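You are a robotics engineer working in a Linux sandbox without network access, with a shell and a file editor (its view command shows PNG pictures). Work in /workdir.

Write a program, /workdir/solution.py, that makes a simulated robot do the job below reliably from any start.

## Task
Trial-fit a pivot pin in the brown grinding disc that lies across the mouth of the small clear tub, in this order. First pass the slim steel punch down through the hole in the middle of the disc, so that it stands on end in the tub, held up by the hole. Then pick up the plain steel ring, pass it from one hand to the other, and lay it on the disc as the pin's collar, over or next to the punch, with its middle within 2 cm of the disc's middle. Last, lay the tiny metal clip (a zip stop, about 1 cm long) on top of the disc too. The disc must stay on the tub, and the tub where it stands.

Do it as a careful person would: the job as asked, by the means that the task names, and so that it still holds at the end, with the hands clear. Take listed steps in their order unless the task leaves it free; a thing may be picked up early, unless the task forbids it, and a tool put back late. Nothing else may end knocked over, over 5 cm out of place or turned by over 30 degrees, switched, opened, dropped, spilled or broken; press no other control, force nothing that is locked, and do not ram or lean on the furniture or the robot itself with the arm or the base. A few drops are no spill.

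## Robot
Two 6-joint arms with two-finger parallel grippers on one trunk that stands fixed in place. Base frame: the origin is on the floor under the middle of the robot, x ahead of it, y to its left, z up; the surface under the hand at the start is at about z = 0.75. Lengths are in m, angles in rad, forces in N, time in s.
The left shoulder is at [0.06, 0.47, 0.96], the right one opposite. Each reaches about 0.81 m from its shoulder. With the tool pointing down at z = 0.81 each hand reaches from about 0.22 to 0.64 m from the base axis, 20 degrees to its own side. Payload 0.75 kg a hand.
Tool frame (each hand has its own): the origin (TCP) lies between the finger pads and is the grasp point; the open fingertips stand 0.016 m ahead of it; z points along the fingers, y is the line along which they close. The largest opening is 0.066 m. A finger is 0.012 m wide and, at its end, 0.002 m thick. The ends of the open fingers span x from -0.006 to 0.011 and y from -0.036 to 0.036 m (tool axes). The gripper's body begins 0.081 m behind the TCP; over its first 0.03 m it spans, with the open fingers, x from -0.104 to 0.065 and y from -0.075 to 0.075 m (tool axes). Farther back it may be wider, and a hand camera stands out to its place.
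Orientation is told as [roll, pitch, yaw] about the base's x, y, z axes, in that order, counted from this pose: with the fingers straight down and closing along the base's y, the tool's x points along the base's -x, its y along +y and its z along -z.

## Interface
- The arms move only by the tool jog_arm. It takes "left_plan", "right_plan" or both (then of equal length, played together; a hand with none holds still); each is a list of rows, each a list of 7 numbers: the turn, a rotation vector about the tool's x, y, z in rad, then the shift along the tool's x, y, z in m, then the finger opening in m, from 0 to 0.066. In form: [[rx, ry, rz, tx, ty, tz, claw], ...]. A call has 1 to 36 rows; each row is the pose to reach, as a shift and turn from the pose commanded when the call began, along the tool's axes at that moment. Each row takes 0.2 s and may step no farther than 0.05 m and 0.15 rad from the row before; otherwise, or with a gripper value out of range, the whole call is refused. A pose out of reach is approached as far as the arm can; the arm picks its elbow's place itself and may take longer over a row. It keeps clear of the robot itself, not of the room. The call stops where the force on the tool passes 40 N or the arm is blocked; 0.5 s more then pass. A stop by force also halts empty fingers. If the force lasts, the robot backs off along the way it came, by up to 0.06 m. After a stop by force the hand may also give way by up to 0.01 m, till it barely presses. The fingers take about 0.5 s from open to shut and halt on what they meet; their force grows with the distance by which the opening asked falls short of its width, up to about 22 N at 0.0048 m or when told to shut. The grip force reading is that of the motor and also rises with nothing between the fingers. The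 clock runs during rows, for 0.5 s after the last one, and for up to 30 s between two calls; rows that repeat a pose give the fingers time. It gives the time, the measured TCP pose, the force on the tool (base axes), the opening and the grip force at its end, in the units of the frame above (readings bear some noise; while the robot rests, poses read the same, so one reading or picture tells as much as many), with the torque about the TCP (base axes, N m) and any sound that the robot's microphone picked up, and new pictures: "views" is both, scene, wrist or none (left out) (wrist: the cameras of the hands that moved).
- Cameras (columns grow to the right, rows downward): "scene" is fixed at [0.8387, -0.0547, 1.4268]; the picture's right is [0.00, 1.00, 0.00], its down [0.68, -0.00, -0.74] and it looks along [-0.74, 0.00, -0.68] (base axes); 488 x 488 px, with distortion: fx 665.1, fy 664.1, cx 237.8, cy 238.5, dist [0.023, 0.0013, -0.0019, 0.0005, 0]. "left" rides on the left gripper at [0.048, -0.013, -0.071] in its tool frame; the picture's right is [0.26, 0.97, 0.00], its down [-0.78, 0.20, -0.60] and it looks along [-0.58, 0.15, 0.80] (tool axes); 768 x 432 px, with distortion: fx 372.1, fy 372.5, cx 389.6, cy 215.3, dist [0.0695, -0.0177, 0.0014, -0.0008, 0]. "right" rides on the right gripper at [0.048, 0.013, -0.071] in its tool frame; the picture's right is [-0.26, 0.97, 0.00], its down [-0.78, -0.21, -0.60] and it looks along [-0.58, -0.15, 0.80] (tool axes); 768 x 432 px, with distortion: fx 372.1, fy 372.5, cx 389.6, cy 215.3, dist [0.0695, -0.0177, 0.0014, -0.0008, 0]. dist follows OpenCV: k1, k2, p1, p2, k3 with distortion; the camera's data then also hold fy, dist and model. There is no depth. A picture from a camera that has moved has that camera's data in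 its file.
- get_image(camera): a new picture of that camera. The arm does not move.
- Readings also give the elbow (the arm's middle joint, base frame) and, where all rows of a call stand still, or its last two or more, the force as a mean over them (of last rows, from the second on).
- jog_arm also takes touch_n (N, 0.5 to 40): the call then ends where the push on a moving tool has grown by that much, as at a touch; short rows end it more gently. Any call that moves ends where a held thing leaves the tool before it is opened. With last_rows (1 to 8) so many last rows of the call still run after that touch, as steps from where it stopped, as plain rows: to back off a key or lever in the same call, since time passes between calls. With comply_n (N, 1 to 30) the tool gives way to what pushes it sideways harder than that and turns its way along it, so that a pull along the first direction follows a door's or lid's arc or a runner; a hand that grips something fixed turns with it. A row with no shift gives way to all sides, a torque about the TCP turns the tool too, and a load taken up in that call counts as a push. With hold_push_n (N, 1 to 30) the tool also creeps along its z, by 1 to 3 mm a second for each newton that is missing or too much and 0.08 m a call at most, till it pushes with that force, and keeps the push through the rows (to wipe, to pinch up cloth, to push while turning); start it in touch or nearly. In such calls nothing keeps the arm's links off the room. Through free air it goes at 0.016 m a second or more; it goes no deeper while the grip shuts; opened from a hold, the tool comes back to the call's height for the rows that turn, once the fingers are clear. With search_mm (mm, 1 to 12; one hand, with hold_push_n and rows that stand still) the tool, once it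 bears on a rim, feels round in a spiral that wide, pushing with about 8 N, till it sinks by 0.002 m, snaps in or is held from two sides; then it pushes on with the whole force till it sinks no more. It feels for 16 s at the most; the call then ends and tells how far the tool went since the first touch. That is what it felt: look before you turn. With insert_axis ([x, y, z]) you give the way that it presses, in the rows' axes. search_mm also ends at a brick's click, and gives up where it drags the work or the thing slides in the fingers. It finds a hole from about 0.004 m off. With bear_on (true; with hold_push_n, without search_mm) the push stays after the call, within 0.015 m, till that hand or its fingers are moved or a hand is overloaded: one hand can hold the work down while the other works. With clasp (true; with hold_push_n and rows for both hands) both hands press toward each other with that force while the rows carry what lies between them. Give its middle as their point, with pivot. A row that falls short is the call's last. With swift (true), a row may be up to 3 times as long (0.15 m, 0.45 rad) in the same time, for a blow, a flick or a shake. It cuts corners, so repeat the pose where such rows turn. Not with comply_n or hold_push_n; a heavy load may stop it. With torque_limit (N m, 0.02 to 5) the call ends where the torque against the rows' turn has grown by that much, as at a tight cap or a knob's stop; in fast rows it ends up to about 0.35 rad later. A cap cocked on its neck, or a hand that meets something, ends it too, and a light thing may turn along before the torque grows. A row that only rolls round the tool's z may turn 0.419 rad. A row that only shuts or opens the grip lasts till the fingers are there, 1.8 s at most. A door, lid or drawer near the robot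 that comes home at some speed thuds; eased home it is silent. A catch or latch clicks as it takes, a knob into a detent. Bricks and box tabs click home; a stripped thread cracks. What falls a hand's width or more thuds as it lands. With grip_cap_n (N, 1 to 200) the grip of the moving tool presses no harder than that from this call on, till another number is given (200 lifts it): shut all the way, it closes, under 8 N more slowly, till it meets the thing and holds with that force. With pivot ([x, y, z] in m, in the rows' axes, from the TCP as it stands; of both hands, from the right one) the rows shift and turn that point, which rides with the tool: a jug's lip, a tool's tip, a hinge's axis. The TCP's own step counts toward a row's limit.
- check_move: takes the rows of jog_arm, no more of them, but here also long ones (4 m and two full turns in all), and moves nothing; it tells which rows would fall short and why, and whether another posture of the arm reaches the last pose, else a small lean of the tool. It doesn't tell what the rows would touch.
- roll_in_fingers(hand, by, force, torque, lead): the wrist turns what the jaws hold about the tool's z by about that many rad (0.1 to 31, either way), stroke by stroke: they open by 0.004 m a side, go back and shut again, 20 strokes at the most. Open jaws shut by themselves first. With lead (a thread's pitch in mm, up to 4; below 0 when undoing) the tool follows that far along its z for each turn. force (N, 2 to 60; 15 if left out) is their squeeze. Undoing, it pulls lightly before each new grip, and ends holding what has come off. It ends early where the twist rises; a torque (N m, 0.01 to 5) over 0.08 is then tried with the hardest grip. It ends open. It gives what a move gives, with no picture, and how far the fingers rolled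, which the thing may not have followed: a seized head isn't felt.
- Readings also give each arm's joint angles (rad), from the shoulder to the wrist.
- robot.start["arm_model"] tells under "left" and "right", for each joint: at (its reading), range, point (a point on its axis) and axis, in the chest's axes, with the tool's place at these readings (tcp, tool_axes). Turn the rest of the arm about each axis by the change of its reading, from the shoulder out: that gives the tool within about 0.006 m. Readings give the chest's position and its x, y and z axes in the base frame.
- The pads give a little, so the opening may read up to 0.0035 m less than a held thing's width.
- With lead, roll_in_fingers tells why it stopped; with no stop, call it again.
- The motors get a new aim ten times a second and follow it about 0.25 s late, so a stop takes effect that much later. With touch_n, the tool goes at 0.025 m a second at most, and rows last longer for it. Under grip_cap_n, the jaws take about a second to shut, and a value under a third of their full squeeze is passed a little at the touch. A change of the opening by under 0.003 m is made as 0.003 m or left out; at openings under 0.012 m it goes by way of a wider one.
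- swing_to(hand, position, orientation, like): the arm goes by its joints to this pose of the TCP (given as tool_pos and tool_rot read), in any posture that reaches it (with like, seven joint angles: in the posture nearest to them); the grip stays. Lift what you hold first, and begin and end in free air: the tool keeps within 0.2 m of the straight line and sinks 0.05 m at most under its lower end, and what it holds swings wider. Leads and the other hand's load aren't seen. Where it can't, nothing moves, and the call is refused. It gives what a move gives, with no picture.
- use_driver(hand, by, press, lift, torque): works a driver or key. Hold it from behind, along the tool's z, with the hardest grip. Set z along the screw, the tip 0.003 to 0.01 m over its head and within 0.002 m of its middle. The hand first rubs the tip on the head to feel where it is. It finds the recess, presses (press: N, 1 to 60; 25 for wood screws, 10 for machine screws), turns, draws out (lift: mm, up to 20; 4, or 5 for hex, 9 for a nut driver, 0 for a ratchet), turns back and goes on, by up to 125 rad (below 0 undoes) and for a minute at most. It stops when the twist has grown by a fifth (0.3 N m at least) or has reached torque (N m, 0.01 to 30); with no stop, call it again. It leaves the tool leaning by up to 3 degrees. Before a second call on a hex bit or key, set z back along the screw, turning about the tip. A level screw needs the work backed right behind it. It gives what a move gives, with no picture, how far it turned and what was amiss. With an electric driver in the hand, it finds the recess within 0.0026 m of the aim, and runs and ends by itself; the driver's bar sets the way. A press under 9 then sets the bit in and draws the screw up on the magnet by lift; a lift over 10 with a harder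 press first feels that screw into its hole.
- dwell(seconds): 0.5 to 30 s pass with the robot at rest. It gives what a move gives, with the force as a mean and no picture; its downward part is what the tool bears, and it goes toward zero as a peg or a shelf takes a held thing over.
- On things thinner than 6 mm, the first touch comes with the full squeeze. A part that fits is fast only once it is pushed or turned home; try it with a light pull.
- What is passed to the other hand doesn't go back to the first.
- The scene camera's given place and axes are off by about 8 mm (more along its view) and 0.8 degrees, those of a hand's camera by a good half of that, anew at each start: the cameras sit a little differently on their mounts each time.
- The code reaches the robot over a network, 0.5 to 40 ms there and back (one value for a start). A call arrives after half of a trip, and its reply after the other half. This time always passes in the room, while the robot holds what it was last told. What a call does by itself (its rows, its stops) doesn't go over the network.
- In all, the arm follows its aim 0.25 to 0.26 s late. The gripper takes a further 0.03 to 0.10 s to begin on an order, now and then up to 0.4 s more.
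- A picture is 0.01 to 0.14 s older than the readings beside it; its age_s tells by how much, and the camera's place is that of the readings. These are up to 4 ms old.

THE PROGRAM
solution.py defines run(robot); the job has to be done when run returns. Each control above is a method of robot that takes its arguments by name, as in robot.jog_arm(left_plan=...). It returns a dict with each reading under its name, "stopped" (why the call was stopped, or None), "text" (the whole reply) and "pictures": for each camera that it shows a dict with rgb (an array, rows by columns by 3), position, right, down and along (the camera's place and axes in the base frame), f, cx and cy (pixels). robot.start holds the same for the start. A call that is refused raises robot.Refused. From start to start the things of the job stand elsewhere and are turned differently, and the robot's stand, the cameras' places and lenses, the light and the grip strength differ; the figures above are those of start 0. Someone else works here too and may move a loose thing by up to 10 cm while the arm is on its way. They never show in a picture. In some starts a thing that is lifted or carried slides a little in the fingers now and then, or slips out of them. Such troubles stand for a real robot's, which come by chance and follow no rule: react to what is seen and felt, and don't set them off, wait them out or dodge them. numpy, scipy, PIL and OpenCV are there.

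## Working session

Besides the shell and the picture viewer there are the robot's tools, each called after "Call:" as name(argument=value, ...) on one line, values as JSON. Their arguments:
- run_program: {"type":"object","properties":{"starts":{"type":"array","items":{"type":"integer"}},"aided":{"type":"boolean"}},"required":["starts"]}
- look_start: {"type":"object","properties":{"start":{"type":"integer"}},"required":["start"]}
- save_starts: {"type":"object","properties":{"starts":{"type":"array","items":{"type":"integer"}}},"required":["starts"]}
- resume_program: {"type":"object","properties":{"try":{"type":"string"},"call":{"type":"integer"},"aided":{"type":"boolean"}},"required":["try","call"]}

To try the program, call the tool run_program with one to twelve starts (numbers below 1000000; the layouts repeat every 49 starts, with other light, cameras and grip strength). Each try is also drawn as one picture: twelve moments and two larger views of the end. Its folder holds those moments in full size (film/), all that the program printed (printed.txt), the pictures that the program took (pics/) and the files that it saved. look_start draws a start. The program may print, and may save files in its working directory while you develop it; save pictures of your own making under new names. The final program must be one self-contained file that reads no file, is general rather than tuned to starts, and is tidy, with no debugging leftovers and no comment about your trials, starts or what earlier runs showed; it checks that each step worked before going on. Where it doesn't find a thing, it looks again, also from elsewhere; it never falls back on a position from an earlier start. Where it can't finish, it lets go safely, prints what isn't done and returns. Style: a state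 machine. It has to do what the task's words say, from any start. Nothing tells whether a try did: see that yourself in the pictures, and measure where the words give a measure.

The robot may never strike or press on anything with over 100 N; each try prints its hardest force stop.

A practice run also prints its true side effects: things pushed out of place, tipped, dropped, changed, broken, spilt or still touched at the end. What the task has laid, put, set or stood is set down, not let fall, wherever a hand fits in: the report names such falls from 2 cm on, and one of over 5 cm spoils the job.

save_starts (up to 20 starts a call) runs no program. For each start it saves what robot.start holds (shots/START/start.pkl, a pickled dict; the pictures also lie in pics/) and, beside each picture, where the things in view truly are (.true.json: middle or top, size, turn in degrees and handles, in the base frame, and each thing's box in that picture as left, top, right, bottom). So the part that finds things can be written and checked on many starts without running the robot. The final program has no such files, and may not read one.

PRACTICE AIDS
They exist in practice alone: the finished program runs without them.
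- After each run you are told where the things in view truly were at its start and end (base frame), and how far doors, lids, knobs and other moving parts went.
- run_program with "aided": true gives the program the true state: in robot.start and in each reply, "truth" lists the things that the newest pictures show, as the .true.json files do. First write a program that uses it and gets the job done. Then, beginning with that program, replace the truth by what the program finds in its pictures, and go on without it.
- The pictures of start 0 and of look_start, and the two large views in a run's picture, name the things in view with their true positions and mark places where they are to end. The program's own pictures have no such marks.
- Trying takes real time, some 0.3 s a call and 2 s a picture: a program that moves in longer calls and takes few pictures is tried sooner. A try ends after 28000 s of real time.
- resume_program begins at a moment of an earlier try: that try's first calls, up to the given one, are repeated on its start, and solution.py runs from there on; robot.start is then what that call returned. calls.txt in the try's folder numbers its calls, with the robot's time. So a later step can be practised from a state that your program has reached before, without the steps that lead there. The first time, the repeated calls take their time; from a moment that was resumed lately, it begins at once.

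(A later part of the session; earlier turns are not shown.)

Call:
run_program(starts=[30,31,32,34,35,36,37,38,39,50,51,57], aided=true)

```text
start 30: the program ran to its end; ended at 535 s after 193 calls; force stops 0; side effects: none; picture: runs/031_start30/film.png
truly, at the start (base frame, m): steel punch middle [0.503, 0.035, 0.754], turned 97.0 degrees; small lidded tub middle [0.482, -0.11, 0.774], turned -90.0 degrees; steel ring middle [0.56, 0.057, 0.752], turned 92.0 degrees; grinding disc middle [0.482, -0.11, 0.8], turned -90.0 degrees; zip stop middle [0.498, -0.177, 0.751], turned -97.0 degrees; lid middle [0.552, -0.53, 0.847], turned -90.0 degrees; lid middle [0.402, -0.52, 0.758], turned -90.0 degrees; parts jar middle [0.552, -0.53, 0.797], turned -90.0 degrees; left lid clip middle [0.712, -0.388, 0.798], turned to -0.0 degrees (shut 0.0, open 100.0); open gusset bag middle [0.74, -0.27, 0.778]
truly, at the end (base frame, m): steel punch middle [0.479, -0.111, 0.786], turned -178.0 degrees; small lidded tub middle [0.482, -0.11, 0.774], turned -90.0 degrees; steel ring middle [0.478, -0.111, 0.804], turned -102.0 degrees; grinding disc middle [0.482, -0.11, 0.8], turned -90.0 degrees; zip stop middle [0.497, -0.136, 0.803], turned -71.0 degrees; lid middle [0.402, -0.52, 0.758], turned -90.0 degrees; lid middle [0.552, -0.53, 0.847], turned -90.0 degrees; parts jar middle [0.552, -0.53, 0.797], turned -90.0 degrees
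truly, parts that move: left lid clip turns from 0 (shut) to 100 (open) degrees: -0 at the start, -0 to -0 on the way, -0 at the end
[193] all done
calls 193 looks 49 time 534.5 cpu 35

start 31: the program ran to its end; ended at 544 s after 195 calls; force stops 0; side effects: none; picture: runs/031_start31/film.png
truly, at the start (base frame, m): steel punch middle [0.355, 0.188, 0.754], turned -140.0 degrees; small lidded tub middle [0.438, -0.01, 0.774], turned -90.0 degrees; steel ring middle [0.464, 0.171, 0.752], turned 153.0 degrees; grinding disc middle [0.438, -0.01, 0.8], turned -90.0 degrees; zip stop middle [0.606, -0.101, 0.751], turned 105.0 degrees
truly, at the end (base frame, m): steel punch middle [0.44, -0.01, 0.786], turned -1.0 degrees; small lidded tub middle [0.438, -0.01, 0.774], turned -90.0 degrees; steel ring middle [0.443, -0.011, 0.804], turned -168.0 degrees; grinding disc middle [0.438, -0.01, 0.8], turned -90.0 degrees; zip stop middle [0.41, -0.009, 0.803], turned 105.0 degrees; lid middle [0.508, -0.43, 0.847], turned -90.0 degrees; lid middle [0.358, -0.42, 0.758], turned -90.0 degrees; parts jar middle [0.508, -0.43, 0.797], turned -90.0 degrees; lid middle [0.668, -0.375, 0.809], turned -90.0 degrees; right lid clip middle [0.668, -0.462, 0.798], turned to -0.0 degrees (shut 0.0, open 100.0); left lid clip middle [0.668, -0.288, 0.798], turned to -0.0 degrees (shut 0.0, open 100.0); clip-lid box middle [0.668, -0.375, 0.78], turned -90.0 degrees
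truly, parts that move: left lid clip turns from 0 (shut) to 100 (open) degrees: -0 at the start, -0 to -0 on the way, -0 at the end; right lid clip turns from 0 (shut) to 100 (open) degrees: -0 at the start, -0 to -0 on the way, -0 at the end; stapler arm turns from 0 (shut) to 9 (open) degrees: -0 at the start, -0 to -0 on the way, -0 at the end
[195] all done
calls 195 looks 48 time 544.1 cpu 36

start 32: the program ran to its end; ended at 619 s after 220 calls; force stops 0; side effects: none; picture: runs/031_start32/film.png
truly, at the start (base frame, m): steel punch middle [0.516, 0.187, 0.754], turned 79.0 degrees; small lidded tub middle [0.481, -0.06, 0.774], turned -90.0 degrees; steel ring middle [0.595, 0.128, 0.752], turned -65.0 degrees; grinding disc middle [0.481, -0.06, 0.8], turned -90.0 degrees; zip stop middle [0.637, -0.263, 0.751], turned -91.0 degrees
truly, at the end (base frame, m): steel punch middle [0.481, -0.061, 0.785], turned -90.0 degrees; small lidded tub middle [0.481, -0.06, 0.774], turned -90.0 degrees; steel ring middle [0.481, -0.065, 0.804], turned 56.0 degrees; grinding disc middle [0.481, -0.06, 0.8], turned -90.0 degrees; zip stop middle [0.457, -0.046, 0.803], turned 158.0 degrees; lid middle [0.401, -0.47, 0.758], turned -90.0 degrees; lid middle [0.551, -0.48, 0.847], turned -90.0 degrees; parts jar middle [0.551, -0.48, 0.797], turned -90.0 degrees
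truly, parts that move: left lid clip turns from 0 (shut) to 100 (open) degrees: -0 at the start, -0 to -0 on the way, -0 at the end; stapler arm turns from 0 (shut) to 9 (open) degrees: -0 at the start, -0 to -0 on the way, -0 at the end
[173] setback: the fingers have not caught the clip: they read 0.0000 m
[220] all done
calls 220 looks 58 time 619.2 cpu 45

start 34: the program ran to its end; ended at 596 s after 232 calls; force stops 0; side effects: none; picture: runs/031_start34/film.png
truly, at the start (base frame, m): steel punch middle [0.521, 0.197, 0.754], turned -24.0 degrees; small lidded tub middle [0.48, -0.06, 0.774], turned -90.0 degrees; steel ring middle [0.538, 0.152, 0.752], turned 13.0 degrees; grinding disc middle [0.48, -0.06, 0.8], turned -90.0 degrees; zip stop middle [0.558, -0.192, 0.751], turned -125.0 degrees; lid middle [0.4, -0.47, 0.758], turned -90.0 degrees; lid middle [0.55, -0.48, 0.847], turned -90.0 degrees
truly, at the end (base frame, m): steel punch middle [0.479, -0.057, 0.786], turned 90.0 degrees; small lidded tub middle [0.48, -0.06, 0.774], turned -90.0 degrees; steel ring middle [0.479, -0.056, 0.804], turned -11.0 degrees; grinding disc middle [0.48, -0.06, 0.8], turned -90.0 degrees; zip stop middle [0.466, -0.085, 0.803], turned -126.0 degrees; lid middle [0.4, -0.47, 0.758], turned -90.0 degrees; lid middle [0.55, -0.48, 0.847], turned -90.0 degrees; parts jar middle [0.55, -0.48, 0.797], turned -90.0 degrees
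truly, parts that move: left lid clip turns from 0 (shut) to 100 (open) degrees: -0 at the start, -0 to -0 on the way, -0 at the end; right lid clip turns from 0 (shut) to 100 (open) degrees: -0 at the start, -0 to -0 on the way, -0 at the end; stapler arm turns from 0 (shut) to 9 (open) degrees: -0 at the start, -0 to -0 on the way, -0 at the end
[232] all done
calls 232 looks 56 time 596.4 cpu 41

start 35: the program ran to its end; ended at 553 s after 204 calls; force stops 0; side effects: none; picture: runs/031_start35/film.png
truly, at the start (base frame, m): steel punch middle [0.467, 0.175, 0.754], turned 116.0 degrees; small lidded tub middle [0.46, -0.087, 0.774], turned -90.0 degrees; steel ring middle [0.538, 0.182, 0.752], turned 47.0 degrees; grinding disc middle [0.46, -0.087, 0.8], turned -90.0 degrees; zip stop middle [0.526, -0.323, 0.751], turned 65.0 degrees
truly, at the end (base frame, m): steel punch middle [0.459, -0.086, 0.786], turned 169.0 degrees; small lidded tub middle [0.46, -0.087, 0.774], turned -90.0 degrees; steel ring middle [0.456, -0.084, 0.804], turned 135.0 degrees; grinding disc middle [0.46, -0.087, 0.8], turned -90.0 degrees; zip stop middle [0.46, -0.116, 0.803], turned -82.0 degrees; lid middle [0.53, -0.507, 0.847], turned -90.0 degrees; lid middle [0.38, -0.497, 0.758], turned -90.0 degrees; parts jar middle [0.53, -0.507, 0.797], turned -90.0 degrees; lid middle [0.69, -0.452, 0.809], turned -90.0 degrees; left lid clip middle [0.69, -0.365, 0.798], turned to -0.0 degrees (shut 0.0, open 100.0)
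truly, parts that move: left lid clip turns from 0 (shut) to 100 (open) degrees: -0 at the start, -0 to -0 on the way, -0 at the end; right lid clip turns from 0 (shut) to 100 (open) degrees: -0 at the start, -0 to -0 on the way, -0 at the end
[204] all done
calls 204 looks 54 time 553.2 cpu 38

start 36: the program ran to its end; ended at 554 s after 199 calls; force stops 0; side effects: none; picture: runs/031_start36/film.png
truly, at the start (base frame, m): steel punch middle [0.491, 0.191, 0.754], turned -158.0 degrees; small lidded tub middle [0.456, -0.06, 0.774], turned -90.0 degrees; steel ring middle [0.559, 0.225, 0.752], turned 36.0 degrees; grinding disc middle [0.456, -0.06, 0.8], turned -90.0 degrees; zip stop middle [0.579, -0.147, 0.751], turned -30.0 degrees; lid middle [0.376, -0.47, 0.758], turned -90.0 degrees; lid middle [0.526, -0.48, 0.847], turned -90.0 degrees
truly, at the end (base frame, m): steel punch middle [0.455, -0.058, 0.786], turned 113.0 degrees; small lidded tub middle [0.456, -0.06, 0.774], turned -90.0 degrees; steel ring middle [0.454, -0.058, 0.804], turned 17.0 degrees; grinding disc middle [0.456, -0.06, 0.8], turned -90.0 degrees; zip stop middle [0.456, -0.09, 0.803], turned -2.0 degrees; lid middle [0.526, -0.48, 0.847], turned -90.0 degrees; lid middle [0.376, -0.47, 0.758], turned -90.0 degrees; parts jar middle [0.526, -0.48, 0.797], turned -90.0 degrees; lid middle [0.686, -0.425, 0.809], turned -90.0 degrees; left lid clip middle [0.686, -0.338, 0.798], turned to -0.0 degrees (shut 0.0, open 100.0)
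truly, parts that move: left lid clip turns from 0 (shut) to 100 (open) degrees: -0 at the start, -0 to -0 on the way, -0 at the end; stapler arm turns from 0 (shut) to 9 (open) degrees: -0 at the start, -0 to -0 on the way, -0 at the end
[199] all done
calls 199 looks 54 time 554.5 cpu 43

start 37: the program ran to its end; ended at 546 s after 204 calls; force stops 0; side effects: none; picture: runs/031_start37/film.png
truly, at the start (base frame, m): steel punch middle [0.363, 0.125, 0.754], turned -66.0 degrees; small lidded tub middle [0.41, -0.037, 0.774], turned -90.0 degrees; steel ring middle [0.478, 0.193, 0.752], turned -101.0 degrees; grinding disc middle [0.41, -0.037, 0.8], turned -90.0 degrees; zip stop middle [0.562, -0.236, 0.751], turned -58.0 degrees; lid middle [0.48, -0.457, 0.847], turned -90.0 degrees; lid middle [0.33, -0.447, 0.758], turned -90.0 degrees; left lid clip middle [0.64, -0.315, 0.798], turned to -0.0 degrees (shut 0.0, open 100.0); parts jar middle [0.48, -0.457, 0.797], turned -90.0 degrees
truly, at the end (base frame, m): steel punch middle [0.411, -0.035, 0.786], turned 18.0 degrees; small lidded tub middle [0.41, -0.037, 0.774], turned -90.0 degrees; steel ring middle [0.411, -0.036, 0.804], turned -45.0 degrees; grinding disc middle [0.41, -0.037, 0.8], turned -90.0 degrees; zip stop middle [0.394, -0.063, 0.803], turned -113.0 degrees; lid middle [0.48, -0.457, 0.847], turned -90.0 degrees; lid middle [0.33, -0.447, 0.758], turned -90.0 degrees; parts jar middle [0.48, -0.457, 0.797], turned -90.0 degrees; lid middle [0.64, -0.402, 0.809], turned -90.0 degrees; right lid clip middle [0.64, -0.489, 0.798], turned to -0.0 degrees (shut 0.0, open 100.0); left lid clip middle [0.64, -0.315, 0.798], turned to -0.0 degrees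 (shut 0.0, open 100.0); clip-lid box middle [0.64, -0.402, 0.78], turned -90.0 degrees
truly, parts that move: left lid clip turns from 0 (shut) to 100 (open) degrees: -0 at the start, -0 to -0 on the way, -0 at the end; right lid clip turns from 0 (shut) to 100 (open) degrees: -0 at the start, -0 to -0 on the way, -0 at the end; stapler arm turns from 0 (shut) to 9 (open) degrees: -0 at the start, -0 to -0 on the way, -0 at the end
[204] all done
calls 204 looks 48 time 545.7 cpu 37

start 38: the program ran to its end; ended at 522 s after 203 calls; force stops 0; side effects: none; picture: runs/031_start38/film.png
truly, at the start (base frame, m): steel punch middle [0.4, 0.136, 0.754], turned 43.0 degrees; small lidded tub middle [0.451, -0.06, 0.774], turned -90.0 degrees; steel ring middle [0.52, 0.089, 0.752], turned -171.0 degrees; grinding disc middle [0.451, -0.06, 0.8], turned -90.0 degrees; zip stop middle [0.424, -0.14, 0.751], turned -80.0 degrees; lid middle [0.371, -0.47, 0.758], turned -90.0 degrees; lid middle [0.521, -0.48, 0.847], turned -90.0 degrees
truly, at the end (base frame, m): steel punch middle [0.448, -0.06, 0.786], turned -148.0 degrees; small lidded tub middle [0.451, -0.06, 0.774], turned -90.0 degrees; steel ring middle [0.446, -0.059, 0.804], turned 163.0 degrees; grinding disc middle [0.451, -0.06, 0.8], turned -90.0 degrees; zip stop middle [0.452, -0.088, 0.803], turned -81.0 degrees; lid middle [0.521, -0.48, 0.847], turned -90.0 degrees; lid middle [0.371, -0.47, 0.758], turned -90.0 degrees; parts jar middle [0.521, -0.48, 0.797], turned -90.0 degrees; lid middle [0.681, -0.425, 0.809], turned -90.0 degrees; left lid clip middle [0.681, -0.338, 0.798], turned to -0.0 degrees (shut 0.0, open 100.0)
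truly, parts that move: left lid clip turns from 0 (shut) to 100 (open) degrees: -0 at the start, -0 to -0 on the way, -0 at the end
[203] all done
calls 203 looks 49 time 521.5 cpu 35

start 39: the program ran to its end; ended at 633 s after 221 calls; force stops 0; side effects: none; picture: runs/031_start39/film.png
truly, at the start (base frame, m): steel punch middle [0.447, 0.286, 0.754], turned -157.0 degrees; small lidded tub middle [0.466, -0.01, 0.774], turned -90.0 degrees; steel ring middle [0.526, 0.238, 0.752], turned 40.0 degrees; grinding disc middle [0.466, -0.01, 0.8], turned -90.0 degrees; zip stop middle [0.559, -0.095, 0.751], turned 144.0 degrees; lid middle [0.386, -0.42, 0.758], turned -90.0 degrees; lid middle [0.536, -0.43, 0.847], turned -90.0 degrees; parts jar middle [0.536, -0.43, 0.797], turned -90.0 degrees
truly, at the end (base frame, m): steel punch middle [0.468, -0.009, 0.786], turned 7.0 degrees; small lidded tub middle [0.466, -0.01, 0.774], turned -90.0 degrees; steel ring middle [0.471, -0.008, 0.804], turned 40.0 degrees; grinding disc middle [0.466, -0.01, 0.8], turned -90.0 degrees; zip stop middle [0.441, -0.024, 0.803], turned 112.0 degrees; lid middle [0.386, -0.42, 0.758], turned -90.0 degrees; lid middle [0.536, -0.43, 0.847], turned -90.0 degrees; parts jar middle [0.536, -0.43, 0.797], turned -90.0 degrees; lid middle [0.696, -0.375, 0.809], turned -90.0 degrees
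truly, parts that move: left lid clip turns from 0 (shut) to 100 (open) degrees: -0 at the start, -0 to -0 on the way, -0 at the end; stapler arm turns from 0 (shut) to 9 (open) degrees: -0 at the start, -0 to -0 on the way, -0 at the end
[221] all done
calls 221 looks 63 time 632.9 cpu 49

start 50: the program ran to its end; ended at 499 s after 188 calls; force stops 0; side effects: none; picture: runs/031_start50/film.png
truly, at the start (base frame, m): steel punch middle [0.384, 0.03, 0.754], turned -131.0 degrees; small lidded tub middle [0.366, -0.11, 0.774], turned -90.0 degrees; steel ring middle [0.473, 0.102, 0.752], turned 119.0 degrees; grinding disc middle [0.366, -0.11, 0.8], turned -90.0 degrees; zip stop middle [0.464, -0.238, 0.751], turned 156.0 degrees; lid middle [0.436, -0.53, 0.847], turned -90.0 degrees; left lid clip middle [0.596, -0.388, 0.798], turned to -0.0 degrees (shut 0.0, open 100.0); parts jar middle [0.436, -0.53, 0.797], turned -90.0 degrees; lid middle [0.286, -0.52, 0.758], turned -90.0 degrees; lid middle [0.596, -0.475, 0.809], turned -90.0 degrees; clip-lid box middle [0.596, -0.475, 0.78], turned -90.0 degrees
truly, at the end (base frame, m): steel punch middle [0.367, -0.108, 0.786], turned 25.0 degrees; small lidded tub middle [0.366, -0.11, 0.774], turned -90.0 degrees; steel ring middle [0.37, -0.105, 0.804], turned -82.0 degrees; grinding disc middle [0.366, -0.11, 0.8], turned -90.0 degrees; zip stop middle [0.366, -0.139, 0.803], turned 97.0 degrees; lid middle [0.436, -0.53, 0.847], turned -90.0 degrees; lid middle [0.286, -0.52, 0.758], turned -90.0 degrees; parts jar middle [0.436, -0.53, 0.797], turned -90.0 degrees; lid middle [0.596, -0.475, 0.809], turned -90.0 degrees; left lid clip middle [0.596, -0.388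, 0.798], turned to -0.0 degrees (shut 0.0, open 100.0); clip-lid box middle [0.596, -0.475, 0.78], turned -90.0 degrees; right lid clip middle [0.596, -0.562, 0.798], turned to -0.0 degrees (shut 0.0, open 100.0)
truly, parts that move: left lid clip turns from 0 (shut) to 100 (open) degrees: -0 at the start, -0 to -0 on the way, -0 at the end; right lid clip turns from 0 (shut) to 100 (open) degrees: -0 at the start, -0 to -0 on the way, -0 at the end; stapler arm turns from 0 (shut) to 9 (open) degrees: -0 at the start, -0 to -0 on the way, -0 at the end
[188] all done
calls 188 looks 45 time 499.4 cpu 33

start 51: the program ran to its end; ended at 510 s after 178 calls; force stops 0; side effects: none; picture: runs/031_start51/film.png
truly, at the start (base frame, m): steel punch middle [0.437, 0.186, 0.754], turned 81.0 degrees; small lidded tub middle [0.499, -0.06, 0.774], turned -90.0 degrees; steel ring middle [0.598, 0.246, 0.752], turned -72.0 degrees; grinding disc middle [0.499, -0.06, 0.8], turned -90.0 degrees; zip stop middle [0.508, -0.221, 0.751], turned -122.0 degrees
truly, at the end (base frame, m): steel punch middle [0.498, -0.058, 0.786], turned 130.0 degrees; small lidded tub middle [0.499, -0.06, 0.774], turned -90.0 degrees; steel ring middle [0.494, -0.055, 0.804], turned -7.0 degrees; grinding disc middle [0.499, -0.06, 0.8], turned -90.0 degrees; lid middle [0.419, -0.47, 0.758], turned -90.0 degrees; lid middle [0.569, -0.48, 0.847], turned -90.0 degrees; parts jar middle [0.569, -0.48, 0.797], turned -90.0 degrees
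truly, parts that move: left lid clip turns from 0 (shut) to 100 (open) degrees: -0 at the start, -0 to -0 on the way, -0 at the end
[178] all done
calls 178 looks 44 time 509.7 cpu 34

start 57: the program ran to its end; ended at 536 s after 198 calls; force stops 0; side effects: none; picture: runs/031_start57/film.png
truly, at the start (base frame, m): steel punch middle [0.483, 0.165, 0.754], turned 177.0 degrees; small lidded tub middle [0.418, -0.06, 0.774], turned -90.0 degrees; steel ring middle [0.571, 0.17, 0.752], turned -139.0 degrees; grinding disc middle [0.418, -0.06, 0.8], turned -90.0 degrees; zip stop middle [0.51, -0.358, 0.751], turned -132.0 degrees; lid middle [0.488, -0.48, 0.847], turned -90.0 degrees; lid middle [0.338, -0.47, 0.758], turned -90.0 degrees; parts jar middle [0.488, -0.48, 0.797], turned -90.0 degrees; left lid clip middle [0.648, -0.338, 0.798], turned to -0.0 degrees (shut 0.0, open 100.0); lid middle [0.648, -0.425, 0.809], turned -90.0 degrees; clip-lid box middle [0.648, -0.425, 0.78], turned -90.0 degrees
truly, at the end (base frame, m): steel punch middle [0.419, -0.059, 0.786], turned 21.0 degrees; small lidded tub middle [0.418, -0.06, 0.774], turned -90.0 degrees; steel ring middle [0.423, -0.059, 0.804], turned 142.0 degrees; grinding disc middle [0.418, -0.06, 0.8], turned -90.0 degrees; zip stop middle [0.389, -0.06, 0.803], turned -13.0 degrees; lid middle [0.488, -0.48, 0.847], turned -90.0 degrees; lid middle [0.338, -0.47, 0.758], turned -90.0 degrees; parts jar middle [0.488, -0.48, 0.797], turned -90.0 degrees; lid middle [0.648, -0.425, 0.809], turned -90.0 degrees; left lid clip middle [0.648, -0.338, 0.798], turned to -0.0 degrees (shut 0.0, open 100.0); clip-lid box middle [0.648, -0.425, 0.78], turned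 -90.0 degrees; right lid clip middle [0.648, -0.512, 0.798], turned to -0.0 degrees (shut 0.0, open 100.0)
truly, parts that move: left lid clip turns from 0 (shut) to 100 (open) degrees: -0 at the start, -0 to -0 on the way, -0 at the end; right lid clip turns from 0 (shut) to 100 (open) degrees: -0 at the start, -0 to -0 on the way, -0 at the end; stapler arm turns from 0 (shut) to 9 (open) degrees: -0 at the start, -0 to -0 on the way, -0 at the end
[198] all done
calls 198 looks 50 time 535.8 cpu 38
```

```bash
cd /workdir && ls && wc -l src/*.py && cat tools/mk.sh && awk 'length>120 {print FILENAME": "FNR}' src/[0-9]*.py; python3 -m pyflakes --version; cat src/10_base.py
```

```text
exp
pics
runs
shots
solution.py
src
src_bak_1
start0
tools
view
  432 src/10_base.py
  270 src/20_view.py
  146 src/25_shapes.py
  178 src/30_room.py
  200 src/40_eyes.py
  492 src/50_job.py
  117 src/dev.py
 1835 total
#!/bin/bash
# mk.sh dev|final
cd /workdir; if [ "$1" = final ]; then cat src/[0-9]*.py > solution.py; else cat src/[0-9]*.py src/dev.py > solution.py; fi; python3 -c "import ast;ast.parse(open('solution.py').read())"; wc -l solution.py
import itertools

import cv2
import numpy as np
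from scipy import fft
from scipy.spatial.distance import cdist
from scipy.spatial.transform import Rotation

# Sizes of the work (m). Heights are in the base frame.
TABLE = 0.75
DISC_TOP, DISC_RADIUS, DISC_EDGE = TABLE + 0.0516, 0.0419, 0.0021
BUSH_RISE, BUSH_RADIUS, HOLE_RADIUS = 0.0015, 0.0146, 0.0076
TUB_RADIUS, TUB_FOOT = 0.057, 0.036  # to the corners of its rim, and to the sides of its floor
PUNCH_LENGTH, PUNCH_RADIUS = 0.064, 0.0035
PUNCH_PROFILE = ([-0.032, -0.029, -0.027, 0.017, 0.032], [0.0041, 0.0041, 0.0035, 0.0035, 0.0017])
PUNCH_PROUD = 0.0165  # how far the standing punch rises above the disc
RING_RADIUS, RING_WIRE = 0.0096, 0.0016
CLIP_LENGTH, CLIP_WIDTH, CLIP_HEIGHT = 0.0112, 0.0044, 0.003
PLATFORM_EDGE = np.array([0.195, 0.835])  # x and z of the front edge of the robot's own stand
BASE_RADIUS = 0.1  # of the foot of each arm
TABLE_EDGE = 0.3  # the table reaches at least about this near to the robot
# Room left for the other things on the table: from this far right of the tub, or this far ahead, so high.
STORES = ((0.26, 0.73, TABLE + 0.08), (0.35, 0.78, TABLE + 0.135))

WIDE_OPEN, NEARLY_SHUT = 0.066, 0.001
FULL_SQUEEZE, LEAST_TO_SHUT = 200, 8  # caps on the grip force (N)
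FINGER_AHEAD = 0.016
PAD_AHEAD = 0.0014  # the pads touch this much before the visible fingertips do
TOOL_DOWN = np.diag([-1.0, 1.0, -1.0])
X, Y, Z = np.eye(3)


class Setback(Exception):
    """A step did not work out; the state machine decides how to go on."""
    weight = 1  # what it takes of the state machine's patience


class OutOfReach(Setback):
    """A thing lies where the hands that may take it cannot."""
    weight = 5


class Lost(Setback):
    """A search of the whole table was in vain."""
    weight = 14


# --------------------------------------------------------------------------
# Geometry. Poses are 4 x 4 matrices.

def unit(v):
    return v / np.linalg.norm(v, axis=-1, keepdims=True)


def turn(vector):
    return cv2.Rodrigues(np.asarray(vector, float))[0]


def turn_of(matrix):
    return Rotation.from_matrix(matrix[:3, :3]).as_rotvec()


def pose(position=(0, 0, 0), axes=np.eye(3)):
    result = np.eye(4)
    result[:3, :3], result[:3, 3] = axes, position
    return result


def nudge(twist):
    """The pose that a shift (first three) and a turn (last three) lead to."""
    return pose(twist[:3], turn(twist[3:]))


def inverse(frame):
    return pose(-frame[:3, 3] @ frame[:3, :3], frame[:3, :3].T)


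def carry(frame, points):
    return np.asarray(points) @ frame[:3, :3].T + frame[:3, 3]


def shifted(frame, shift):
    return pose(frame[:3, 3] + shift, frame[:3, :3])


def gap(start, goal):
    """Shift and turn from one pose to another, in base axes."""
    return np.r_[goal[:3, 3] - start[:3, 3], turn_of(goal[:3, :3] @ start[:3, :3].T)]


def remoteness(start, goal, lever):
    """How far apart two poses are, with turns counted at the end of a lever."""
    step = gap(start, goal)
    return np.hypot(np.linalg.norm(step[:3]), lever * np.linalg.norm(step[3:]))


def axes_along(z, x_hint):
    y = unit(np.cross(z, x_hint))
    return np.column_stack([np.cross(y, unit(z)), y, unit(z)])


def heading(angle):
    angle = np.asarray(angle, float)
    return np.stack([np.cos(angle), np.sin(angle), 0 * angle], -1)


def tool_axes(yaw, lean=0.0, roll=0.0):
    """Fingers down, swung by `lean` toward the heading `yaw`, then rolled about themselves."""
    return turn(yaw * Z) @ turn(-lean * Y) @ TOOL_DOWN @ turn(roll * Z)


def bearing(vector):
    return np.arctan2(vector[1], vector[0])


def apart(a, b):
    """Distance as seen from above."""
    return np.linalg.norm(np.asarray(a)[..., :2] - np.asarray(b)[..., :2], axis=-1)


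def at_height(point, direction, height):
    """Where a line passes that height."""
    return point + direction * (height - point[2]) / direction[2]


def cheapest(options, surcharge):
    """Of (cost, choice) pairs, the choice that costs least with its surcharge; None if none will do."""
    least, best = np.inf, None
    for cost, choice in sorted(options, key=lambda option: option[0]):
        if cost >= least:
            break
        cost += surcharge(choice)
        if cost < least:
            least, best = cost, choice
    return best


def robust_fit(residual, spread, scale=0.6, rounds=5):
    """Least squares with Cauchy weights; `spread` is how far each unknown may be from zero."""
    spread = np.asarray(spread, float)
    x = np.zeros(len(spread))
    for _ in range(rounds):
        r = residual(x * spread)
        jac = np.array([(residual((x + 1e-4 * d) * spread) - r) / 1e-4 for d in np.eye(len(x))])
        weighted = jac / (scale ** 2 + r ** 2)
        x -= np.linalg.solve(weighted @ jac.T + np.eye(len(x)), weighted @ r + x)
    return x * spread


# --------------------------------------------------------------------------
# Arms

class Chain:
    """Seven links joined by six joints, each of which turns about its own z."""

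    def __init__(self, links):
        self.links = links

    def frames(self, q):
        result = [self.links[0]]
        for angle, link in zip(q, self.links[1:]):
            c, s = np.cos(angle), np.sin(angle)
            joint = np.array([[c, -s, 0, 0], [s, c, 0, 0], [0, 0, 1, 0], [0, 0, 0, 1]])
            result.append(result[-1] @ joint @ link)
        return np.array(result)

    def end(self, q):
        return self.frames(q)[-1]

    def solve(self, goal, q, rounds=30):
        """Joint angles near q that reach the goal, or None."""
        weight = np.array([1, 1, 1, 0.3, 0.3, 0.3])
        for _ in range(rounds):
            frames = self.frames(q)
            error = gap(frames[-1], goal) * weight
            if np.linalg.norm(error) < 3e-5:
                return q
            axes, arms = frames[:6, :3, 2], frames[-1, :3, 3] - frames[:6, :3, 3]
            jac = np.c_[np.cross(axes, arms), axes] * weight
            step = np.linalg.solve(jac @ jac.T + 2e-5 * np.eye(6), jac @ error)
            q = q + step * min(1.0, 0.5 / np.abs(step).max())
        return None


def sweep(start, goal, detour):
    """Postures of a smooth move by the joints."""
    span = np.abs(goal - start) * [0.6, 0.6, 0.5, 0.2, 0.2, 0.2]
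    parts = np.linspace(0, 1, int((np.linalg.norm(span) + detour) / 0.028) + 4)[1:, None]
    return list(start + (goal - start) * (3 * parts ** 2 - 2 * parts ** 3))


class Arm:
    """One arm. Its poses are true poses of the point midway between the fingertips.

    `motor` is the chain as the robot believes it, `real` the calibrated one. The joints
    sag and stick, so each command runs ahead of its joint by the slack that it needs.
    """

    JOINTS = [0, 1, 3, 4, 5, 6]
    EASY_POSTURE = np.array([0.7, 0.3, 1.5, 0.0, 1.1, 0.0])
    MASSES = np.array([0.83, 0.49, 0.45, 0.13, 0.75])
    # Joint minus command while the joint goes up and down: at no load, and per N m of load.
    SLACK = np.array([[-2.5, -11.0, -4.6, -2.5, -3.0, -3.5], [2.5, 10.3, 2.3, 2.5, 3.0, 3.5]]) / 1000
    SLACK_PER_LOAD = np.array([[0.0, 2.0, 0.9, 10.0, 5.0, 0.0], [0.0, 4.1, 2.3, 10.0, 5.0, 0.0]]) / 1000

    def __init__(self, robot, readings, name):
        self.robot, self.readings, self.name = robot, readings, name
        self.side = 1 if name == "left" else -1
        model = robot.start["arm_model"][name]
        chest = pose(readings["chest position"], np.array(readings["chest axes"]).T)
        links, previous = [], inverse(chest)
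        for j in self.JOINTS:
            axis = np.array(model["axis"][j])
            frame = pose(model["point"][j], axes_along(axis, np.eye(3)[np.abs(axis).argmin()]))
            links.append(inverse(previous) @ frame @ pose(axes=turn(-model["at"][j] * Z)))
            previous = frame
        tool = pose(model["tcp"], Rotation.from_matrix(np.array(model["tool_axes"]).T).as_matrix())
        self.motor = Chain(links + [inverse(previous) @ tool])
        self.design = links + [self.motor.links[-1] @ pose(FINGER_AHEAD * Z)]
        self.real = Chain(self.design)
        self.limits = np.array(model["range"])[self.JOINTS] + [0.1, -0.1]
        self.limits[2] = 0.9, 2.4  # stretched out, friction reads as force; folded, the arm meets itself
        self.limits[4, 0] = 0.25
        self.shoulder = self.motor.frames(self.EASY_POSTURE)[1, :3, 3]
        self.slack_bias = np.zeros((2, 6))
        self.claw, self.squeeze, self.adrift = WIDE_OPEN, FULL_SQUEEZE, True
        self.held = self.hold = None  # the shape in the fingers, and its frame in the tip's
        self.parked = self.posture(pose([0.32, 0.40 * self.side, 1.03], tool_axes(-0.25 * self.side)))
        self.solved = None, None  # the last pose reading, and the joint angles that go with it
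        self.command = self.q
        self.camera = inverse(self.tip) @ View(robot.start["pictures"][name]).pose

    @property
    def q(self):
        """The joint angles, which the pose reading gives more finely than the encoders do."""
        position = self.readings[self.name + "_tool_pos"]
        if position is not self.solved[0]:
            coarse = np.array(self.readings[self.name + "_joint angles"])[self.JOINTS]
            axes = Rotation.from_euler("xyz", self.readings[self.name + "_tool_rot"]).as_matrix()
            fine = self.motor.solve(pose(position, axes @ TOOL_DOWN), coarse)
            self.solved = position, coarse if fine is None else fine
        return self.solved[1]

    @property
    def tip(self):
        return self.real.end(self.q)

    @property
    def opening(self):
        return self.readings[self.name + "_opening"]

    def outward(self, point):
        """Heading from the shoulder to a point."""
        return bearing(point - self.shoulder)

    def within_limits(self, q, grace=0.0):
        return q is not None and np.all((q >= self.limits[:, 0] - grace) & (q <= self.limits[:, 1] + grace))

    def posture(self, goal):
        """Joint angles with the elbow up and the wrist unflipped that reach the goal, or None."""
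        frames = self.real.frames(self.EASY_POSTURE)
        wrist = carry(goal @ inverse(frames[6]), frames[4, :3, 3])
        if np.linalg.norm(wrist - self.shoulder) > 0.585:
            return None
        q = self.EASY_POSTURE.copy()
        q[5] = turn_of(inverse(frames[6]) @ goal) @ frames[6, :3, :3].T @ frames[5, :3, 2]
        q = self.real.solve(goal, q)
        if q is None:
            return None
        if q[4] < 0:
            q = q * [1, 1, 1, 1, -1, 1] + [0, 0, 0, np.pi, 0, np.pi]
        q = self.real.solve(goal, (q + np.pi) % (2 * np.pi) - np.pi)
        return q if self.within_limits(q) else None

    def strain(self, *tips):
        """How awkward these poses are for the arm; infinite if one is out of reach."""
        total = 0.0
        for tip in tips:
            q = self.posture(tip)
            if q is None:
                return np.inf
            excess = np.maximum([1.2 - q[2], 0.6 - q[4], abs(q[3]) - 1.2, abs(q[5]) - 2.2], 0)
            total += excess ** 2 @ [4, 2, 0.3, 0.5]
        return total

    def slack(self, q):
        frames = self.motor.frames(q)
        points, axes = frames[:6, :3, 3], frames[:6, :3, 2]
        centres = np.vstack([(points[1:5] + points[2:]) / 2, carry(frames[6], [-0.012, 0, -0.085])])
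        borne = np.triu(np.ones((6, 5)), -1) * self.MASSES
        levers = borne @ centres - borne.sum(1, keepdims=True) * points
        load = (np.cross(levers, -9.81 * Z) * axes).sum(1)
        return self.SLACK + self.SLACK_PER_LOAD * load + self.slack_bias

    def anchor(self, q):
        """Swings to a posture, after which the commanded pose is known exactly."""
        goal = self.motor.end(q)
        angles = Rotation.from_matrix(goal[:3, :3] @ TOOL_DOWN).as_euler("xyz")
        self.readings.update(self.robot.swing_to(hand=self.name, position=goal[:3, 3].tolist(),
                                                 orientation=angles.tolist(), like=np.insert(q, 2, 0).tolist()))
        self.command, self.adrift = q, False

    def send(self, rows, command):
        """Plays rows that end at a joint command, and makes sure that the arm has followed."""
        reply = self.robot.jog_arm(**{self.name + "_plan": rows}, grip_cap_n=self.squeeze)
        self.readings.update(reply)
        self.command = command
        if reply["stopped"] or "out of reach" in reply["text"] or np.abs(self.q - command).max() > 0.2:
            self.command, self.adrift = self.q, True
            raise Setback(f"the {self.name} arm was stopped: {reply['stopped'] or 'it fell short'}")

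    def play(self, commands):
        """Sends joint commands as rows, in as many calls as that takes."""
        pending = [self.command]
        for q in commands:
            step = gap(self.motor.end(pending[-1]), self.motor.end(q))
            parts = int(max(np.linalg.norm(step[:3]) / 0.04, np.linalg.norm(step[3:]) / 0.13)) + 1
            pending.extend(np.linspace(pending[-1], q, parts + 1)[1:])
        del pending[0]
        while pending:
            origin, rows = inverse(self.motor.end(self.command)), []
            while pending and len(rows) < 36 and (not rows or np.linalg.norm(rows[-1][:3]) < 2.7):
                command = pending.pop(0)
                step = origin @ self.motor.end(command)
                rows.append([*turn_of(step).tolist(), *step[:3, 3].tolist(), float(self.claw)])
            self.send(rows, command)

    def follow(self, path, free=True):
        """Leads the joints along a path; in free air their slack is learnt on the way."""
        start, previous, commands = self.q, self.q, [self.command]
        direction = np.zeros(6)
        for q in path:
            moving = np.abs(q - previous) > 4e-4
            direction = np.where(moving, np.sign(q - previous), direction)
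            slack = self.slack(q)
            ahead = np.where(direction > 0, slack[0], slack[1])
            if len(commands) == 1:
                take_up = previous - ahead - 0.002 * direction
                commands.append(np.where(direction * (take_up - commands[0]) > 0, take_up, commands[0]))
            commands.append(np.where(moving, q - ahead, commands[-1]))
            previous = np.where(moving, q, previous)
        self.play(commands[1:] + commands[-1:])
        if free:
            surprise = self.q - self.command - ahead
            slid = np.abs(self.q - start) > 0.004
            for row, sign in enumerate((1, -1)):
                self.slack_bias[row] += np.where(slid & (direction == sign), 0.4 * surprise, 0)

    def line(self, start, goal, pace):
        """Postures along the straight way to the goal, `pace` metres apart."""
        step, q, path = gap(start, goal), self.q, []
        count = int(max(np.linalg.norm(step[:3]), 0.2 * np.linalg.norm(step[3:])) / pace) + 1
        for part in np.linspace(0, 1, count + 1)[1:]:
            q = self.real.solve(pose(start[:3, 3] + part * step[:3],
                                     turn(part * step[3:]) @ start[:3, :3]), q)
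            if q is None:
                raise Setback(f"the {self.name} arm cannot reach that far")
            path.append(q)
        return path

    def glide(self, goal, pace=0.01, free=True):
        self.follow(self.line(self.tip, goal, pace), free)

    def settle(self, goal, pace=0.01, within=0.001):
        """Glides to the goal and corrects until the fingertips are there."""
        for _ in range(4):
            self.glide(goal, pace)
            miss = np.linalg.norm(gap(self.tip, goal)[:3])
            if miss > 0.012:
                self.relax()
                raise Setback(f"the {self.name} hand is held up")
            if miss < within:
                break

    def lower(self, goal, pace):
        """Glides down to the goal and tells how far above it the hand was held up."""
        self.glide(goal, pace, free=False)
        return self.tip[2, 3] - goal[2, 3]

    def front(self):
        """Points on the fingers and on what they hold, in the tip frame."""
        load = [carry(self.hold, self.held.body)] if self.held else []
        return np.vstack([finger_points(self.opening)] + load)

    def hull(self):
        """Points on the hand and along the forearm."""
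        frames = self.real.frames(self.q)
        forearm = np.linspace(frames[2, :3, 3], frames[4, :3, 3], 18)
        return np.vstack([carry(frames[6], np.vstack([HAND_BODY, finger_points(self.opening)])), forearm])

    def fits(self, shape):
        """Whether the shut fingers stand as far apart as a good grip on the thing leaves them."""
        return shape.widths[0] < self.opening < shape.widths[1]

    def seize(self, shape):
        """Shuts the fingers on a thing, eases off to the force that it is carried with, and tells if it fits."""
        self.squeeze = max(shape.squeeze, LEAST_TO_SHUT)
        self.grip(0, 6)
        self.squeeze = shape.squeeze
        return self.fits(shape)

    def check_grip(self):
        if not self.fits(self.held):
            raise Setback(f"the {self.held.name} is not well held: the fingers read {self.opening:.4f} m")

    def let_go(self, widen=0.014):
        self.held = None
        self.grip(min(self.opening + widen, WIDE_OPEN))

    def grip(self, width, steps=1):
        """Opens or shuts the fingers, the more slowly the more steps it takes."""
        widths = np.linspace(self.opening, width, steps + 1)[1:].tolist() + [width] * 2
        self.claw = width
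        self.send([[0, 0, 0, 0, 0, 0, min(float(w), WIDE_OPEN)] for w in widths], self.command)

    def relax(self):
        """Lets the commands lie in the middle of the slack, so that the hand presses on nothing."""
        self.play([self.q - self.slack(self.q).mean(0)] * 2)

    def gaze(self):
        """A frame at the camera whose z passes the fingers: between them, or over them if they are shut."""
        return self.camera @ pose(axes=turn((0.34 if self.held else 0.1) * X))

    def facing(self, axes, target, away):
        """The pose, turned as given, from which the camera gazes at the target."""
        return pose(target - axes @ carry(self.gaze(), away * Z), axes)

    def look(self):
        view = View(self.robot.get_image(camera=self.name)["pictures"][self.name], self.tip @ self.camera)
        view.arm, view.q, view.opening = self, self.q, self.opening
        view.mask_fingers(self.tip, self.opening)
        return view
python3.13: No module named pyflakes
```

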